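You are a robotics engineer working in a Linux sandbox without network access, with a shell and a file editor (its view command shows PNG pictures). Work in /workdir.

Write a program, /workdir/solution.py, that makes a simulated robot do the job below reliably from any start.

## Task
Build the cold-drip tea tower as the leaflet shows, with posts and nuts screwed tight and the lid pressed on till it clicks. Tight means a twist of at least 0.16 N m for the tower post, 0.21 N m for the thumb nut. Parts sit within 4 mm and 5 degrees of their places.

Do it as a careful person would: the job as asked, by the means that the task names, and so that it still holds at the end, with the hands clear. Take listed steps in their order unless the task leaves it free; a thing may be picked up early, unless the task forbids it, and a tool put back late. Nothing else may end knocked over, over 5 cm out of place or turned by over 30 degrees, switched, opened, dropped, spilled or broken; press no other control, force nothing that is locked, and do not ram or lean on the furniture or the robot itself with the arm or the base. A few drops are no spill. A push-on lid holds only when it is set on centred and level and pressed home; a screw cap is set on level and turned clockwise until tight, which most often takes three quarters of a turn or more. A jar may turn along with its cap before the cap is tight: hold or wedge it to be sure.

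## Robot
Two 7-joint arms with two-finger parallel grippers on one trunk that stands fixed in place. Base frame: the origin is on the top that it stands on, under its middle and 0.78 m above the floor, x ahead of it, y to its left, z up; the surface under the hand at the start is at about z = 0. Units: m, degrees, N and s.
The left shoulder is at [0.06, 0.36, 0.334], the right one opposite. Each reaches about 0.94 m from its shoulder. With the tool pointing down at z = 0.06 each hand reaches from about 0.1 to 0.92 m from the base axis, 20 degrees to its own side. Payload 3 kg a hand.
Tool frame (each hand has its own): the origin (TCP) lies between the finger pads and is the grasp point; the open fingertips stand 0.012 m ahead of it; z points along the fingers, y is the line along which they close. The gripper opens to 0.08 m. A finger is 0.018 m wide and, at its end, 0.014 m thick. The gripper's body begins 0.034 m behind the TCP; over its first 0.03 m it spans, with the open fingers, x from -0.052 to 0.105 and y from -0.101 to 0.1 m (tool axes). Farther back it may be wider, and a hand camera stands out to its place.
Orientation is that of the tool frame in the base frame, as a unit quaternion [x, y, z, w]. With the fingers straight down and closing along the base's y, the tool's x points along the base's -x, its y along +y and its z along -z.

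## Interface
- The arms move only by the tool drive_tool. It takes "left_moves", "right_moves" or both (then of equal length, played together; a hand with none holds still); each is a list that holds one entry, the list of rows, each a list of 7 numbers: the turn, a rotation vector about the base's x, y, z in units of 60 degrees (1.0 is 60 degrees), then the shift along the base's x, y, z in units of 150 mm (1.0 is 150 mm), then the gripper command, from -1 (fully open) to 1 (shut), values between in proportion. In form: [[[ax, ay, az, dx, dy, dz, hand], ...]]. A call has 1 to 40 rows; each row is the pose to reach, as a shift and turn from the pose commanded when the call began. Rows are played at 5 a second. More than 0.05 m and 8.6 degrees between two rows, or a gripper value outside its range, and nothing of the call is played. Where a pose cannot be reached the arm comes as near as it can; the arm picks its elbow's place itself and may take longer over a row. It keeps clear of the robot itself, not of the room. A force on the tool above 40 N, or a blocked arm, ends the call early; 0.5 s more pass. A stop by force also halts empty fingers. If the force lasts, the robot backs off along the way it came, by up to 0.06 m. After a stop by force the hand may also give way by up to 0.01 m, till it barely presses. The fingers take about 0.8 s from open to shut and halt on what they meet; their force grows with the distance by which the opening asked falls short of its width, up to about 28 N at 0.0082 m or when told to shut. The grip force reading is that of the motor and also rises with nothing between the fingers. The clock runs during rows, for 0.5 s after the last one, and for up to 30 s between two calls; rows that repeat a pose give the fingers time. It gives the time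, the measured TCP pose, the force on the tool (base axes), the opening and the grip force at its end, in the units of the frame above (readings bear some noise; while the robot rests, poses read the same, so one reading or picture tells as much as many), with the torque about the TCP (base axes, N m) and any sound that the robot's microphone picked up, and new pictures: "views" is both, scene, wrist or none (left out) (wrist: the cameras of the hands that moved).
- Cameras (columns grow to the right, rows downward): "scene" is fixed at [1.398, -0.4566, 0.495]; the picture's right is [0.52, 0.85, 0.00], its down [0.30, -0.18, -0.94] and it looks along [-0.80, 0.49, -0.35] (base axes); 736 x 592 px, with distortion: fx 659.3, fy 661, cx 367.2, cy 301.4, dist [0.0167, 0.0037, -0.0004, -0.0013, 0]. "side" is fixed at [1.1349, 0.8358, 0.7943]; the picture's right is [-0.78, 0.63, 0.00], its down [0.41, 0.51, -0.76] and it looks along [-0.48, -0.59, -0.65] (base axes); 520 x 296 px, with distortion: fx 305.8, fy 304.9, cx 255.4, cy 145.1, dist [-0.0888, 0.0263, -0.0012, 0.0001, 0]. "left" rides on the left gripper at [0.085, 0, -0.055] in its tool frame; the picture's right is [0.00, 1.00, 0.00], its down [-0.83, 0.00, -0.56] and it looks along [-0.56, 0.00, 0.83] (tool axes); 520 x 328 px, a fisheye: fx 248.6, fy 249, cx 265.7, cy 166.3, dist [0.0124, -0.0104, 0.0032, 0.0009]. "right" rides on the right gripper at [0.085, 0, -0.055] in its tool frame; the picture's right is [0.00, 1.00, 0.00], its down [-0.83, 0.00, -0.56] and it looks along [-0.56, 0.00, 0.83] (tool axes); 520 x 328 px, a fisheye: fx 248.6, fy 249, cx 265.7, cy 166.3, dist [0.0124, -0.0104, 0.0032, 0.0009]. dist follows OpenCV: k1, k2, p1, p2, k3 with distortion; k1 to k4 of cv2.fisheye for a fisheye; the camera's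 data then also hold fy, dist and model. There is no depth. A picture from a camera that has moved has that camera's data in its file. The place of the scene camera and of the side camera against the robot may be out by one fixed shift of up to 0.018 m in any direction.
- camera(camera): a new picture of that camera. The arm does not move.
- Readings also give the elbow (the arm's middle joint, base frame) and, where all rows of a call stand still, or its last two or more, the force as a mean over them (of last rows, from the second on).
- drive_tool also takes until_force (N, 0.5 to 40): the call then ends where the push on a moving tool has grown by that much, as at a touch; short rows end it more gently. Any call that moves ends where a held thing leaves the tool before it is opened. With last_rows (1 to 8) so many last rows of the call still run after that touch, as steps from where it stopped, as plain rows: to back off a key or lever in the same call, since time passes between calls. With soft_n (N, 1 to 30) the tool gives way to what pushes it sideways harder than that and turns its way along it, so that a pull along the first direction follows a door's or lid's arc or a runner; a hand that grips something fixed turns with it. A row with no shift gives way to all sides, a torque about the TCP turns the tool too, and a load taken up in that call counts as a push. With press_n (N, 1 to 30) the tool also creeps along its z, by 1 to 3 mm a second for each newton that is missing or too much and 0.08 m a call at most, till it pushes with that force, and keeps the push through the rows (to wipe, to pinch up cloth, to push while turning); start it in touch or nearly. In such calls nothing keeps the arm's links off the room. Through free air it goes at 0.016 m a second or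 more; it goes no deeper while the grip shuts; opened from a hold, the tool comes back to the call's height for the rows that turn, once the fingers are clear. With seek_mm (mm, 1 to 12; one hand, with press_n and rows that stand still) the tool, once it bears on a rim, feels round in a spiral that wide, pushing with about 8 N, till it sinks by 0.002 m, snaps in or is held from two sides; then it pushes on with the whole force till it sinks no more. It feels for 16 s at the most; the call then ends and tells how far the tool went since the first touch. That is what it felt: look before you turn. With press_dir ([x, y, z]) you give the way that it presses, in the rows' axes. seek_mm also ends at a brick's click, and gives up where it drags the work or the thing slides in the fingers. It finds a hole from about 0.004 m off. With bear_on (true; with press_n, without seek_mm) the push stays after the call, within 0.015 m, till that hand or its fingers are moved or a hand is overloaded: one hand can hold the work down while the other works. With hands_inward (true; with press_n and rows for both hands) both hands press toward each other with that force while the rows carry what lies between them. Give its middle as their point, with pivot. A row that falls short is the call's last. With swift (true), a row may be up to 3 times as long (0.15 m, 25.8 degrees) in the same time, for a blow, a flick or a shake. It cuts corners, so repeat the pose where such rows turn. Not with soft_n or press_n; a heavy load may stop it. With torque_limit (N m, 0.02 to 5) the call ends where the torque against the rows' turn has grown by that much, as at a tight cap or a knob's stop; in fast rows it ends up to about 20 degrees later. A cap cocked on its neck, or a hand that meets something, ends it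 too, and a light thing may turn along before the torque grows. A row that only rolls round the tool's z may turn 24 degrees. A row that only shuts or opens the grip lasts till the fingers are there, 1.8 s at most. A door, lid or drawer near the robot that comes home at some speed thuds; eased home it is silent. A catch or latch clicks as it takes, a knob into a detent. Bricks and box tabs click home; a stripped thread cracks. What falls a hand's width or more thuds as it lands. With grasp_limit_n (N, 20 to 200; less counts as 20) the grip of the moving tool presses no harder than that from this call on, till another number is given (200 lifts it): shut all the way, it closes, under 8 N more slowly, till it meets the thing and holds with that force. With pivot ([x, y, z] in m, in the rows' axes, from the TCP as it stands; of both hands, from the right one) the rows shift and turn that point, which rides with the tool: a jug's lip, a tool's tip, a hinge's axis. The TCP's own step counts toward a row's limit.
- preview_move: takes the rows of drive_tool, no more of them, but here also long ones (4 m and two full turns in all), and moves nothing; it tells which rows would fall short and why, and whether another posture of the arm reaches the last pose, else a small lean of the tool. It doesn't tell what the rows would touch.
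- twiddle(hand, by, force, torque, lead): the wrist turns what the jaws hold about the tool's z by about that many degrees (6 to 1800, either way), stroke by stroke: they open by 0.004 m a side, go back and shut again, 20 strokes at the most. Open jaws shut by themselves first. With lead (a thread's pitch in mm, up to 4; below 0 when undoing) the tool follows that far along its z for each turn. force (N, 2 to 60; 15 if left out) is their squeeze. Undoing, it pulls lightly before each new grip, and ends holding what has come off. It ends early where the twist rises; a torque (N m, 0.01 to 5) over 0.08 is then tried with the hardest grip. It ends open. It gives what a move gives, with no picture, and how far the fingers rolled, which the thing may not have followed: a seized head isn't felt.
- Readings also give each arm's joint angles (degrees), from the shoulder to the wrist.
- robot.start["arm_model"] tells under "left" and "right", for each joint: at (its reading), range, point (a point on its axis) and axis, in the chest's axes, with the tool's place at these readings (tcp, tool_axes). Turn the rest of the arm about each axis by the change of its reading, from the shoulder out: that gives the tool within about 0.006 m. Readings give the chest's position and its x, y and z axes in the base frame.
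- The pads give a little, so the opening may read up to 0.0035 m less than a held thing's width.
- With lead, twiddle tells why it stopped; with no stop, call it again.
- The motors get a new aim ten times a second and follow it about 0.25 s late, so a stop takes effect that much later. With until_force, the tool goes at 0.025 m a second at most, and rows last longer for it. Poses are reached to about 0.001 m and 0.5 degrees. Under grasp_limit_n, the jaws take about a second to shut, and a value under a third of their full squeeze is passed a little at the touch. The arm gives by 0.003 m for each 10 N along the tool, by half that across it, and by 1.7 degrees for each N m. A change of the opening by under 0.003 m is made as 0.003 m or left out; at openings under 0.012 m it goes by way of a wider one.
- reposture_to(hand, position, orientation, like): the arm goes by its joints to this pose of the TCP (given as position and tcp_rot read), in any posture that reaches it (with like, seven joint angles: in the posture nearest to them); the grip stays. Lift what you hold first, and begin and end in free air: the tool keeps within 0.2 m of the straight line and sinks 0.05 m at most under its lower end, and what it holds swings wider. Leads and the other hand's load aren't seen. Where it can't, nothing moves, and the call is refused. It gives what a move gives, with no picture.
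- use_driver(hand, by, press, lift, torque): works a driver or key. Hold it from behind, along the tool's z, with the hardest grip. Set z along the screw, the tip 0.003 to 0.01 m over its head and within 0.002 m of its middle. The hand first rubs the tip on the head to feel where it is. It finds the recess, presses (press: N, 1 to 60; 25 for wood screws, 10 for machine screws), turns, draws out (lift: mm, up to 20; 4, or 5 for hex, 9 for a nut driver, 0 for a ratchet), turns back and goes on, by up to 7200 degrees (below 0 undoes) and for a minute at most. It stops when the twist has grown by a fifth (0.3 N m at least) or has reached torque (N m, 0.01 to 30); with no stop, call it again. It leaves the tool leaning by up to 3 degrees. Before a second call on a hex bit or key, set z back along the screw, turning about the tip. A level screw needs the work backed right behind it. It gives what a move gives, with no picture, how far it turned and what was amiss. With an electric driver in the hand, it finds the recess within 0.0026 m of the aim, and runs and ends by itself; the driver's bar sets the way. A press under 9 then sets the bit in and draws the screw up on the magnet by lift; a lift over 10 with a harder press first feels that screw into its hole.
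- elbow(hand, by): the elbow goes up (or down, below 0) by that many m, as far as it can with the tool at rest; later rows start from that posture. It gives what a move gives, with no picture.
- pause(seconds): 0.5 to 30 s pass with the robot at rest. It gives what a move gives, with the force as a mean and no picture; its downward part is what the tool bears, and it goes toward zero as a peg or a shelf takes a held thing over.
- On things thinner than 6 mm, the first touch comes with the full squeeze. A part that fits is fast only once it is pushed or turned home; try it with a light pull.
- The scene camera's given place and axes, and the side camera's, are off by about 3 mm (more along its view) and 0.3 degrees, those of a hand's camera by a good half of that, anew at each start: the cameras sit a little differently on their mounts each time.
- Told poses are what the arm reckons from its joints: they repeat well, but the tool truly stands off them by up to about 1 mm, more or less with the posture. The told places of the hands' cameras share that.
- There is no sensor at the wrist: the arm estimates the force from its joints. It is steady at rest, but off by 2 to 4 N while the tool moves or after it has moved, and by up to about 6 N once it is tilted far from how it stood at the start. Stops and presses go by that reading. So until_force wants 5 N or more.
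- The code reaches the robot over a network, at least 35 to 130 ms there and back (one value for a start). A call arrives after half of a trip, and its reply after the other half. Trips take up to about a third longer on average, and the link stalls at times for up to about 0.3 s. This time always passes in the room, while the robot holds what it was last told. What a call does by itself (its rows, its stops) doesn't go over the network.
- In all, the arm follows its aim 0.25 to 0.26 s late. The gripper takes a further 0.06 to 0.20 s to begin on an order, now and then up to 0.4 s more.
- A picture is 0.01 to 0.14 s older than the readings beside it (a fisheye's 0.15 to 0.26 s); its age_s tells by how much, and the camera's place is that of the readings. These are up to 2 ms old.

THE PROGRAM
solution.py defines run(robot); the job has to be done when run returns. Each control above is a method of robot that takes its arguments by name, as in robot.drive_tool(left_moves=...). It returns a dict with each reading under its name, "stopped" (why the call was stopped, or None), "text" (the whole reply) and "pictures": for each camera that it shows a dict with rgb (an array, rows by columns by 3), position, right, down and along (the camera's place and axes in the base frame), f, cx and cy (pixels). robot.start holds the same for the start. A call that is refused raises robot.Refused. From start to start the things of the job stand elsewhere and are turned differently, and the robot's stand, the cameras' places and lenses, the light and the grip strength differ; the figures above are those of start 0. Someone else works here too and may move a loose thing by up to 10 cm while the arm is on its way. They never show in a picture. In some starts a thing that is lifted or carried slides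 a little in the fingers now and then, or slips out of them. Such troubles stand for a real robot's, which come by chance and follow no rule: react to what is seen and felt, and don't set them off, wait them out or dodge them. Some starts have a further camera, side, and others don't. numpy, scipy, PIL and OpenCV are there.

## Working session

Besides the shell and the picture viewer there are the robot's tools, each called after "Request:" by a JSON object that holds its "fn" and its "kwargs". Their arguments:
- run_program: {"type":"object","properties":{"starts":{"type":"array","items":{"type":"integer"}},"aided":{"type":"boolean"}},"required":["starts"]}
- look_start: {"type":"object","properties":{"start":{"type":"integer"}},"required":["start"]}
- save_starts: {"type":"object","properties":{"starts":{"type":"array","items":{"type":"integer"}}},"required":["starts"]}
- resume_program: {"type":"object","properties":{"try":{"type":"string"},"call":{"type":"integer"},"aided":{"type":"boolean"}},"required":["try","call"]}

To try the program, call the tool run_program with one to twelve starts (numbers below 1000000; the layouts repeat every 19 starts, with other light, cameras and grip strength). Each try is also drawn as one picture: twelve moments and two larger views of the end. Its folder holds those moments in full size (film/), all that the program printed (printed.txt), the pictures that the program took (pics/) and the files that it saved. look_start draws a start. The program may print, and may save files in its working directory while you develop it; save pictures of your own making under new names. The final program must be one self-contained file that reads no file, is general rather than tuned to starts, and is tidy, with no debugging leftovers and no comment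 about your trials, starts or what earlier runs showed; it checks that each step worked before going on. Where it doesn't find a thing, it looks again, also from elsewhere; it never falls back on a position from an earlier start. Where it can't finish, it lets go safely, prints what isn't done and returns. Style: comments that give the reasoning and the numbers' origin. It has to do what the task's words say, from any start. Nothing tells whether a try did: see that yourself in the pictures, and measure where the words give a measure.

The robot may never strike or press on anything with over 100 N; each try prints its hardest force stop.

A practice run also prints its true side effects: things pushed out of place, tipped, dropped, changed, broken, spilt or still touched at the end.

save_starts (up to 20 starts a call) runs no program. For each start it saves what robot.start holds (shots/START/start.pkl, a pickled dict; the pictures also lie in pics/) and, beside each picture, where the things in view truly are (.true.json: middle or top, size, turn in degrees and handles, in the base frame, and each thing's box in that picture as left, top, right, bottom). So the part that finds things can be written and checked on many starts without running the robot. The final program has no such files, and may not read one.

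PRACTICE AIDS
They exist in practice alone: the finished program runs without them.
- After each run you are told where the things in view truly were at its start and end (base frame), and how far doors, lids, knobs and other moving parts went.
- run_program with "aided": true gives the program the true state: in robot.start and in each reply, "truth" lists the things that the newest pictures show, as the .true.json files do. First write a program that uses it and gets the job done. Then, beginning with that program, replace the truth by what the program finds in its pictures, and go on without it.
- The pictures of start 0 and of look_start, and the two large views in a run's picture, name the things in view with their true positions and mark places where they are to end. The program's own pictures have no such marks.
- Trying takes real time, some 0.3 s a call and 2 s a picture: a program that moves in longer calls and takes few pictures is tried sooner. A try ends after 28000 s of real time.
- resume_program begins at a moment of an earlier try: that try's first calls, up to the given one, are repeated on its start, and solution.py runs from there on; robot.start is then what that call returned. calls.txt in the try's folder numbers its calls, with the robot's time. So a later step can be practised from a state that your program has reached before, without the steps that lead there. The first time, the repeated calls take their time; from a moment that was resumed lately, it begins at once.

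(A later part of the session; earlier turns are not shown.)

```bash
cd /workdir && ls && wc -l src/*.py && cat build.sh && cat devhook.py
```

```text
brief.sh
build.sh
dev.py
devhook.py
e1.py
ed.py
grid.py
lst.py
mock.py
mont.py
moved.py
p1.py
p2.py
p2b.py
p3.py
p_orbit.py
pecks.py
pics
probe_lib.py
runs
shots
solution.py
sp.py
src
start0
stats.py
t.py
t10.py
t11.py
t2.py
t3.py
t4.py
t5.py
t6.py
t7.py
t8.py
t9.py
v
vis0.py
why.py
   102 src/a_head.py
   242 src/b_shapes.py
   262 src/c_vision.py
   290 src/d_search.py
   102 src/e_reach.py
   206 src/f_arm.py
   202 src/g_bench.py
   360 src/h_handling.py
   275 src/i_tower.py
  2041 total
#!/bin/bash
# build.sh [extra files...] : concatenates src/*.py (+ extras) into solution.py
cd /workdir
python - "$@" <<'P'
import glob,sys
open('solution.py','w').write('\n\n'.join(open(f).read().rstrip('\n')+'\n' for f in sorted(glob.glob('src/*.py'))+sys.argv[1:]))
P
python -c "import ast;ast.parse(open('solution.py').read())" && wc -l solution.py
# ==== DEV HOOK
import sys,pickle,time,traceback
LOG=[];TRUTH={};TAG=['']
np.set_printoptions(precision=4,suppress=True,linewidth=200)
cv2.setNumThreads(1)
_look=Arm.look
def _devlook(self):
    v=_look(self);p=dict(self.reply['pictures'][self.side]);p['rgb']=cv2.imencode('.png',p['rgb'])[1]
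    f=sys._getframe(1);tag=[]
    while f and len(tag)<5: tag.append(f.f_code.co_name);f=f.f_back
    b=BENCH[0];v.truth=self.reply.get('truth',[]);v.n=len(LOG)
    LOG.append(0)
    with open('log.pkl','ab') as o: pickle.dump(dict(pic=p,side=self.side,tool=self.tool,opening=self.opening,mount=self.mount.copy(),truth=v.truth,tag=tag+TAG,
        things=[(t.name,t.pose.copy(),'load' if t is self.load else 'tower' if t in b.tower else 'loose') for t in b.loose+b.tower]),o)
    return v
Arm.look=_devlook
BENCH=[];_init=Bench.__init__
def _devinit(self,robot): _init(self,robot);BENCH.append(self)
Bench.__init__=_devinit
class Spy:
    def __init__(s,r): s.r=r;s.start=r.start;s.Refused=r.Refused;s.n=0
    def __getattr__(s,k):
        def f(**kw):
            s.n+=1;r=getattr(s.r,k)(**kw);h=kw.get('hand') or ('left' if 'left_moves' in kw else 'right')
            fr=sys._getframe(1);tag=[]
            while fr and len(tag)<4:
                if fr.f_code.co_name not in('drive','_devlook'): tag.append(fr.f_code.co_name)
                fr=fr.f_back
            ex={a:b for a,b in r.items() if not a.startswith(('left_','right_','chest')) and a not in('text','pictures','truth','clock') and 'joints allow' not in a and b is not None}
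            print(f"#{s.n} t{r['clock']:.0f} {'<'.join(tag)} {h[0]} {r[h+'_position']} F{r[h+'_force']} T{r[h+'_torque']} w{r[h+'_grip_width']} g{r[h+'_grip_force']} q{np.round(r[h+'_joint angles']).astype(int).tolist()} {ex or ''}",file=CALLS,flush=True)
            return r
        return f
_run=globals().get('run')
def run(robot):
    global CALLS,SPY
    CALLS=open('spy.txt','w');out=sys.stdout;sys.stdout=open('log.txt','w',buffering=1);t=time.time();SPY=Spy(robot)
    try: (globals().get('probe') or _run)(SPY)
    except Exception: traceback.print_exc(file=sys.stdout);pass
    finally: sys.stdout=out
    print('real %.0f s'%(time.time()-t),open('log.txt').read()[-200:])
def restore(robot,runs,call):
    """Builder as it stood at the last look up to `call` of the last of runs (first of runs holds the survey)."""
    import json
    n=int(runs[0].split('start')[1].split('_')[0]);s0=pickle.load(open(f'/workdir/shots/{n%19}/start.pkl','rb'))
    robot.start={**s0,**{k:v for k,v in robot.start.items()}};robot.n=call
    b=Builder(robot);views=[];last=None
    ends=[int(open(f'/workdir/runs/{d}/spy.txt').read().split()[0][1:])-1 for d in runs[1:]]+[call]
    for d,end in zip(runs,ends):
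        looks=[int(l.split()[0][1:]) for l in open(f'/workdir/runs/{d}/spy.txt') if l.split()[2].startswith('look')]
        with open(f'/workdir/runs/{d}/log.pkl','rb') as f:
            for c in looks:
                if c>end: break
                e=last=pickle.load(f);arm=b.arms[e['side']=='left'];arm.mount[:]=e['mount']
                if 'overview' in e['tag']: views.append(View(dict(e['pic'],rgb=cv2.imdecode(e['pic']['rgb'],1)),e['tool'],e['opening'],arm.mount))
    SH={s.name:s for s in list(globals().values()) if isinstance(s,Shape)}
    for name,pose,kind in last['things']:
        t=Thing(SH[name],pose);(b.tower if kind=='tower' else b.loose).append(t)
        if kind=='load': arm.load,arm.hold,arm.asked=t,inverse(last['tool'])@pose,0;t.pose=arm.tool@arm.hold
    for a in b.arms:
        if not a.load: a.asked=a.opening
    b.chart=Chart(views[-14:],*IN_REACH);b.surveys=1;b.calibrated=True
    return b
def _truth_err(t,v):
    c=[x for x in v.truth if x['name']==t.name and 'centre' in x]
    if not c: return ''
    c=min(c,key=lambda x:np.linalg.norm(x['centre']-t.middle));return f" err{((t.middle-c['centre'])*1e3).round(1)} trueT{c['tilt']}"
_locate=Bench.locate
def _devlocate(self,things,views,slack):
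    t=things[0];before=t.pose.copy();ok='FAIL'
    try: _locate(self,things,views,slack);ok=''
    finally:
        a=agreement(things,views[-3:],np.outer((0,-.005,.005),t.pose[:3,0]),self.screens(*things))
        print(f"  #{SPY.n} v{views[-1].n} {sys._getframe(1+(t.shape is BASE)).f_code.co_name} {t.name} m{a[0]:.2f}/{max(a[1:]):.2f} d{((t.pose-before)[:3,3]*1e3).round(1)} T{tilt_of(t.pose):.1f}{_truth_err(t,views[-1])} {ok}")
Bench.locate=_devlocate
_mh=Handler.measure_hold
def _devmh(self,arm,view):
    t=arm.load;h=arm.hold.copy();ok='FAIL'
    try: _mh(self,arm,view);ok=''
    finally:
        d=arm.hold@inverse(h);print(f"  #{SPY.n} v{view.n} hold {t.name} m{t.match:.2f} slip{(d[:3,3]*1e3).round(1)} piv{turn_between(h,arm.hold).round(1)}{_truth_err(t,view)} {ok}")
Handler.measure_hold=_devmh
_sv=Bench.survey
def _devsv(self,*a):
    _sv(self,*a);print(f"#{SPY.n} survey",'; '.join(f"{t.name.split()[-1][:5]} {t.match*100:.0f}"+(f" T{tilt_of(t.pose):.0f}" if tilt_of(t.pose)>1 else '') for t in self.tower[:1]+self.loose))
Bench.survey=_devsv
_pk=Handler.pick
def _devpk(self,part,plan):
    print(f"#{SPY.n} PICK {sys._getframe(1).f_code.co_name} {part.name} {part.middle.round(3)} {plan.arm.side} pitch{180-tilt_of(plan.grip.pose):.0f} h{plan.grip.pose[2,3]*1e3:.0f} cost{plan.cost:.1f}");_pk(self,part,plan)
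Handler.pick=_devpk
SETBACKS=4
_ex=Bench.examine
def _devex(self,g):
    s=f"{g.name} {g.middle.round(3)} T{tilt_of(g.pose):.0f} m{g.match:.2f}";ok=_ex(self,g);t=ranked(ok)[0];r=next((x for x in ranked(ok) if abs(tilt_of(x.pose)-tilt_of(t.pose))>30),t)
    v=type('v',(),dict(truth=[x for x in self.nearer_arm(g).reply.get('truth',[]) if 'tilt' in x]))
    print(f"#{SPY.n} EXAMINE {s} -> T{tilt_of(t.pose):.0f} m{t.match:.2f} (T{tilt_of(r.pose):.0f} m{r.match:.2f}){_truth_err(t,v)}");return ok
Bench.examine=_devex
```

```bash
cd /workdir && cat src/a_head.py src/b_shapes.py
```

```text
"""Build the cold-drip tea tower in the order of its leaflet.

Every part has a small solid model. The hand cameras find the parts by fitting
the models' edges to their pictures; the same models keep hand and arm clear
of everything when a grasp is chosen. Each part is looked at again just before
it is gripped, measured in the fingers together with the tower, set down by
touch, and checked in its place before the next one is fetched.

Lengths are in m, angles in degrees, forces in N; poses are 4 x 4 matrices.
"""
from collections import namedtuple
from contextlib import suppress
from copy import copy
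from dataclasses import dataclass, field
from functools import cached_property
from itertools import islice, pairwise, permutations, product

import cv2
import numpy as np
from scipy.ndimage import maximum_position
from scipy.spatial import cKDTree
from scipy.spatial.transform import Rotation

EX, EY, EZ = np.eye(3)


class Failed(Exception):
    """A step did not work; the message says which and why."""


class NoWay(Failed):
    """No clear way was found for an arm; nothing has moved."""


class Turned(Failed):
    """The part has turned in the fingers since its way was planned."""


# ---------------------------------------------------------------- poses

def unit(v):
    return v / (np.linalg.norm(v, axis=-1, keepdims=True) + 1e-12)


def shift(x=0.0, y=0.0, z=0.0):
    pose = np.eye(4)
    pose[:3, 3] = x, y, z
    return pose


def turn(rotvec, about=(0.0, 0.0, 0.0)):
    """The motion that turns by a rotation vector (degrees) about a point."""
    pose = np.eye(4)
    pose[:3, :3] = cv2.Rodrigues(np.radians(np.asarray(rotvec, float)))[0]
    pose[:3, 3] = about - pose[:3, :3] @ about
    return pose


def frame(position, axes):
    """The pose with that origin and those x, y and z axes (which may be rounded)."""
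    pose = shift(*position)
    pose[:3, :3] = Rotation.from_matrix(np.transpose(axes)).as_matrix()
    return pose


def inverse(pose):
    return np.linalg.inv(pose)


def apply(pose, points):
    """The points as moved by a pose, or by each of a stack of poses."""
    origin = pose[:3, 3] if pose.ndim == 2 else pose[:, None, :3, 3]
    return np.asarray(points) @ np.swapaxes(pose[..., :3, :3], -1, -2) + origin


def turn_between(start, end):
    return Rotation.from_matrix(end[:3, :3] @ start[:3, :3].T).as_rotvec(degrees=True)


def between(start, end, share):
    """The pose at that share of the straight way from start to end."""
    step = share * (end[:3, 3] - start[:3, 3])
    return shift(*step) @ turn(share * turn_between(start, end), start[:3, 3]) @ start


def swing(a, b):
    """The rotation vector of the least turn from direction a to direction b."""
    axis = np.cross(a, b)
    return unit(axis) * np.degrees(np.arctan2(np.linalg.norm(axis), a @ b))


def tilt_of(pose):
    return np.degrees(np.arccos(np.clip(pose[..., 2, 2], -1, 1)))


def heading(v):
    return np.degrees(np.arctan2(v[1], v[0]))


def tool_pose(position, yaw=0.0, pitch=0.0):
    """Fingers down; at yaw 0 the camera is on the robot's side, and pitch raises it."""
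    return shift(*position) @ turn(yaw * EZ) @ turn((180 + pitch) * EY)
# ---------------------------------------------------------------- models of the things

# A drum is a cylinder or cone along z; a ring is a circle that shows as an edge.
Drum = namedtuple("Drum", "low high r_low r_high stuff x", defaults=(0.0,))
Box = namedtuple("Box", "low high stuff", defaults=(None,))
Ring = namedtuple("Ring", "z radius x", defaults=(0.0,))


def circle(ring, step):
    """Points and tangents round a ring."""
    count = int(np.clip(2 * np.pi * ring.radius / step, 12, 120))
    angle = np.arange(count) * 2 * np.pi / count
    out = np.stack([np.cos(angle), np.sin(angle), 0 * angle], 1)
    return out * ring.radius + (ring.x, 0, ring.z), np.cross(EZ, out)


def line(a, b, step):
    """Points and tangents along a straight edge."""
    count = int(np.clip(np.linalg.norm(b - a) / step, 1, 80))
    share = (np.arange(count)[:, None] + 0.5) / count
    return a + share * (b - a), np.tile(unit(b - a), (count, 1))


def lattice(*axes):
    return np.stack(np.meshgrid(*axes, indexing="ij"), -1).reshape(-1, len(axes))


def spaced(low, high, step):
    return np.linspace(low, high, int(np.ceil(abs(high - low) / step)) + 1)


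@dataclass(eq=False)
class Shape:
    """A solid whose origin is the middle of its foot, with z up."""
    name: str
    drums: tuple = ()
    boxes: tuple = ()
    rings: tuple = ()

    @cached_property
    def cloud(self):
        """Points that fill the solid, closer together than a finger is thick."""
        points = [lattice(*(spaced(a, b, 0.009) for a, b in zip(box.low, box.high)))
                  for box in self.boxes]
        for drum in self.drums:
            for z in spaced(drum.low, drum.high, 0.007):
                radius = np.interp(z, drum[:2], drum[2:4])
                radii = spaced(radius, 0, 0.009) if z in drum[:2] else [radius]
                points += [circle(Ring(z, r, drum.x), 0.006)[0] for r in radii]
        return np.concatenate(points)

    @cached_property
    def height(self):
        return self.cloud[:, 2].max()

    @cached_property
    def radius(self):
        return np.hypot(*self.cloud[:, :2].T).max()

    @property
    def is_round(self):
        return not self.boxes

    def hides(self, points, eye, grow=-0.0004):
        """Which points lie behind the solid as seen from eye.

        The solid is shrunk a little by default so that its own edges stay in view.
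        """
        ray = points - eye
        ray[np.abs(ray) < 1e-9] = 1e-9
        hidden = np.zeros(len(points), bool)
        for box in self.boxes:
            a, b = (np.subtract(box.low, grow) - eye) / ray, (np.add(box.high, grow) - eye) / ray
            enter, leave = np.minimum(a, b).max(1), np.maximum(a, b).min(1)
            hidden |= np.maximum(enter, 0) < np.minimum(leave, 1)
        flat = (ray[:, :2] ** 2).sum(1)
        for drum in self.drums:
            off = eye[:2] - (drum.x, 0)
            nearest = -(ray[:, :2] @ off) / flat
            radius = min(drum.r_low, drum.r_high) + grow
            half = np.sqrt(np.maximum(nearest ** 2 - (off @ off - radius ** 2) / flat, 0))
            a, b = (drum.low - grow - eye[2]) / ray[:, 2], (drum.high + grow - eye[2]) / ray[:, 2]
            enter = np.maximum(nearest - half, np.minimum(a, b))
            leave = np.minimum(nearest + half, np.maximum(a, b))
            hidden |= np.maximum(enter, 0) < np.minimum(leave, 1)
        return hidden

    def edges(self, eye, step):
        """Points and tangents of the edges and outlines that show from eye."""
        pieces = [circle(ring, step) for ring in self.rings]
        for drum in self.drums:
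            off = eye[:2] - (drum.x, 0)
            distance = np.linalg.norm(off)
            if distance > 1.2 * max(drum.r_low, drum.r_high):
                spread = np.arccos(drum.r_high / distance)
                for angle in np.arctan2(off[1], off[0]) + np.array([-spread, spread]):
                    out = np.array([np.cos(angle), np.sin(angle), 0])
                    pieces.append(line(out * drum.r_low + (drum.x, 0, drum.low),
                                       out * drum.r_high + (drum.x, 0, drum.high), step))
        for box in self.boxes:
            corners = lattice(*zip(box.low, box.high))
            pieces += [line(corners[i], corners[i | bit], step)
                       for i in range(8) for bit in (1, 2, 4) if not i & bit]
        points, tangents = map(np.concatenate, zip(*pieces))
        shown = ~self.hides(points, eye)
        return points[shown], tangents[shown]

    @cached_property
    def patches(self):
        """Points well inside the faces, by material: where its colour is read."""
        found = {}
        for low, high, stuff in self.boxes:
            top = lattice(*(np.linspace(a + 0.008, b - 0.008, 6) for a, b in zip(low[:2], high[:2])),
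                          [high[2]])
            found.setdefault(stuff, []).append(top)
        for drum in self.drums:
            rings = (Ring(drum.high, 0.65 * drum.r_high, drum.x),
                     Ring(drum.low, 0.65 * drum.r_low, drum.x),
                     Ring(np.mean(drum[:2]), np.mean(drum[2:4]), drum.x))
            found.setdefault(drum.stuff, []).extend(circle(ring, 0.005)[0] for ring in rings)
        return {stuff: np.concatenate(points) for stuff, points in found.items() if stuff}


def turned(name, drums, rings):
    """A round part from sizes in mm: drums (z from, z to, diameters, material), rings (z, diameter)."""
    return Shape(name,
                 drums=tuple(Drum(a / 1000, b / 1000, c / 2000, d / 2000, stuff)
                             for a, b, c, d, stuff in drums),
                 rings=tuple(Ring(z / 1000, d / 2000) for z, d in rings))


def board(length, width, height, stuff=None):
    return (Box((-length / 2, -width / 2, 0), (length / 2, width / 2, height), stuff),)


# The kit's sizes, taken from close pictures and from the gripper's opening on each part.
POST_X = 0.080          # studs and shelf holes lie this far from the middle
BASE_TOP = 0.020
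STUD_TOP = 0.034
BLOCK_TOP = 0.034
POST_HOLES, CHAMBER_HOLE, TANK_HOLE = (-0.110, -0.055), 0.015, 0.105    # along the parts block

BASE = Shape("tower base", boxes=board(0.210, 0.1205, BASE_TOP, "wood"),
             drums=tuple(Drum(BASE_TOP, STUD_TOP, 0.004, 0.004, None, x) for x in (-POST_X, POST_X)),
             rings=(Ring(BASE_TOP, 0.0285),))
BLOCK = Shape("parts block", boxes=board(0.280, 0.080, BLOCK_TOP, "light wood"),
              rings=(*(Ring(BLOCK_TOP, 0.013, x) for x in POST_HOLES),
                     *(Ring(BLOCK_TOP, 0.0105, x) for x in (CHAMBER_HOLE, TANK_HOLE))))
PALE_SHELF, DARK_SHELF = (
    Shape(name, boxes=board(0.200, 0.058, 0.012, stuff),
          rings=(Ring(0.012, 0.0106), Ring(0.012, hole, -POST_X), Ring(0.012, hole, POST_X)))
    for name, stuff, hole in (("pale shelf", "wood", 0.00755), ("dark shelf", "red wood", 0.0045)))
POST = turned("tower post",     # its lowest part is an octagon, 22 across the flats
              [(0, 95, 23, 23, "wood"), (95, 194, 14.2, 14.2, "wood"), (194, 196, 14, 11.5, None),
               (196, 221, 8, 8, None)],
              [(0, 23), (95, 23), (195, 13), (196, 8), (221, 6.6)])
CARAFE = turned("tea carafe",
                [(0, 4, 48, 55, "glass"), (4, 62, 55, 55, "glass")],
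                [(3.8, 55.2), (21.8, 55.2), (33.8, 55.4), (62, 55), (62, 49)])
FUNNEL = turned("steel funnel",
                [(0, 16, 28, 45, "steel"), (16, 27, 56.5, 57.5, "steel")],
                [(0, 28), (16, 45), (16, 56.5), (27, 57.5), (27, 52.6)])
CHAMBER, TANK = (
    turned(name,
           [(0, 8, 6, 20, None), (8, neck, 20, 20, "brass"),
            (neck, neck + 4, wide - 6, wide, "glass"), (neck + 4, top, wide, wide, "glass")],
           [(8, 20), (neck + 4, wide), (top, wide), (top, wide - 6.3)])
    for name, wide, neck, top in (("leaf chamber", 52, 22, 72), ("water tank", 58, 26, 104)))
STONE = turned("filter stone",
               [(0, 6, 42, 42, "white"), (6, 27, 4, 4, None), (27, 36.5, 10.5, 12, None)],
               [(2, 42), (6, 42.3), (36.3, 12)])
SPREADER = turned("drip spreader",
                  [(0, 7.5, 44, 44, "brass"), (7.5, 18.2, 54, 54, "brass")],
                  [(0, 40), (7.5, 43.5), (7.5, 54), (18.2, 54.2), (18.2, 45.6)])
NUT = turned("thumb nut",
             [(0, 4, 17.5, 17.5, None), (4, 15, 27.9, 27.9, "brass")],
             [(0, 8.3), (0, 17.5), (4, 27.8), (14.9, 27.9), (14.9, 8.3)])
LID = turned("tank lid",
             [(0, 8, 51, 51, "wood"), (8, 15.5, 58, 58, "wood"), (15.5, 31, 14, 18, None)],
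             [(0, 47), (8.3, 58), (15.3, 57.5), (29.5, 17.5)])

# Things on the table that the arms must only keep clear of.
TEAPOT = Shape("teapot", drums=(Drum(0, 0.108, 0.066, 0.066, None), Drum(0.108, 0.135, 0.04, 0.015, None)),
               boxes=(Box((-0.13, -0.015, 0.02), (0.13, 0.015, 0.108)),))
BEAKER = turned("steel beaker", [(0, 104, 54, 75, None)], [])
BEAKER_RIM = turned("beaker's rim", [(103, 104, 75, 75, None)], [(104, 75)])
BOWL = turned("tea bowl", [(0, 31, 50, 86, "white")], [(30, 86)])
LEAFLET = Shape("leaflet", boxes=board(0.305, 0.420, 0.001, "white"))
LEAFLET_LEAN = 60

SHELVES, VESSELS = (PALE_SHELF, DARK_SHELF), (CHAMBER, TANK)
BLOCK_SEATS = {POST: [shift(x, 0, 0.004) for x in POST_HOLES],
               CHAMBER: [shift(CHAMBER_HOLE, 0, 0.012)], TANK: [shift(TANK_HOLE, 0, 0.008)]}


@dataclass(eq=False)
class Thing:
    shape: Shape
    pose: np.ndarray
    match: float = 0.0      # how well its model agreed with the last pictures, 0 to 1

    @property
    def name(self):
        return self.shape.name

    @property
    def middle(self):
        return self.at(self.shape.height / 2)

    def at(self, z, x=0.0):
        return apply(self.pose, (x, 0, z))

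    def cloud(self):
        return apply(self.pose, self.shape.cloud)

    def moved(self, motion):
        return Thing(self.shape, motion @ self.pose)

    def hides(self, points, eye, **options):
        back = inverse(self.pose)
        return self.shape.hides(apply(back, points), apply(back, eye), **options)


CAMERA, SIGHT = np.array([0.085, 0, -0.055]), np.array([-0.56, 0, 0.83])      # in the tool frame
FINGER_BOXES = 6


def hand_boxes(opening):
    """The hand as boxes in the tool frame: the fingers first, then the body and what it carries."""
    half = opening / 2
    fingers = [((-0.0095, half, -0.010), (0.0095, half + 0.014, 0.012)),
               ((-0.0105, half + 0.005, -0.022), (0.0105, half + 0.022, -0.010)),
               ((-0.0105, half + 0.008, -0.037), (0.0105, half + 0.030, -0.022))]
    fingers += [((a[0], -b[1], a[2]), (b[0], -a[1], b[2])) for a, b in fingers]
    body = [((-0.022, -0.101, -0.062), (0.022, 0.101, -0.034)),     # palm
            ((-0.030, -0.104, -0.125), (0.030, 0.104, -0.062)),
            ((-0.052, -0.018, -0.092), (-0.020, 0.018, -0.049)),    # box on its back
            ((-0.045, -0.090, -0.165), (0.045, 0.090, -0.112)),     # flange with its handle
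            ((0.072, -0.015, -0.090), (0.113, 0.015, -0.046)),      # camera
            ((0.050, -0.006, -0.100), (0.072, 0.006, -0.074)),      # its strut
            ((0.030, -0.006, -0.110), (0.050, 0.006, -0.087))]
    return tuple(Box(a, b) for a, b in fingers + body)
```

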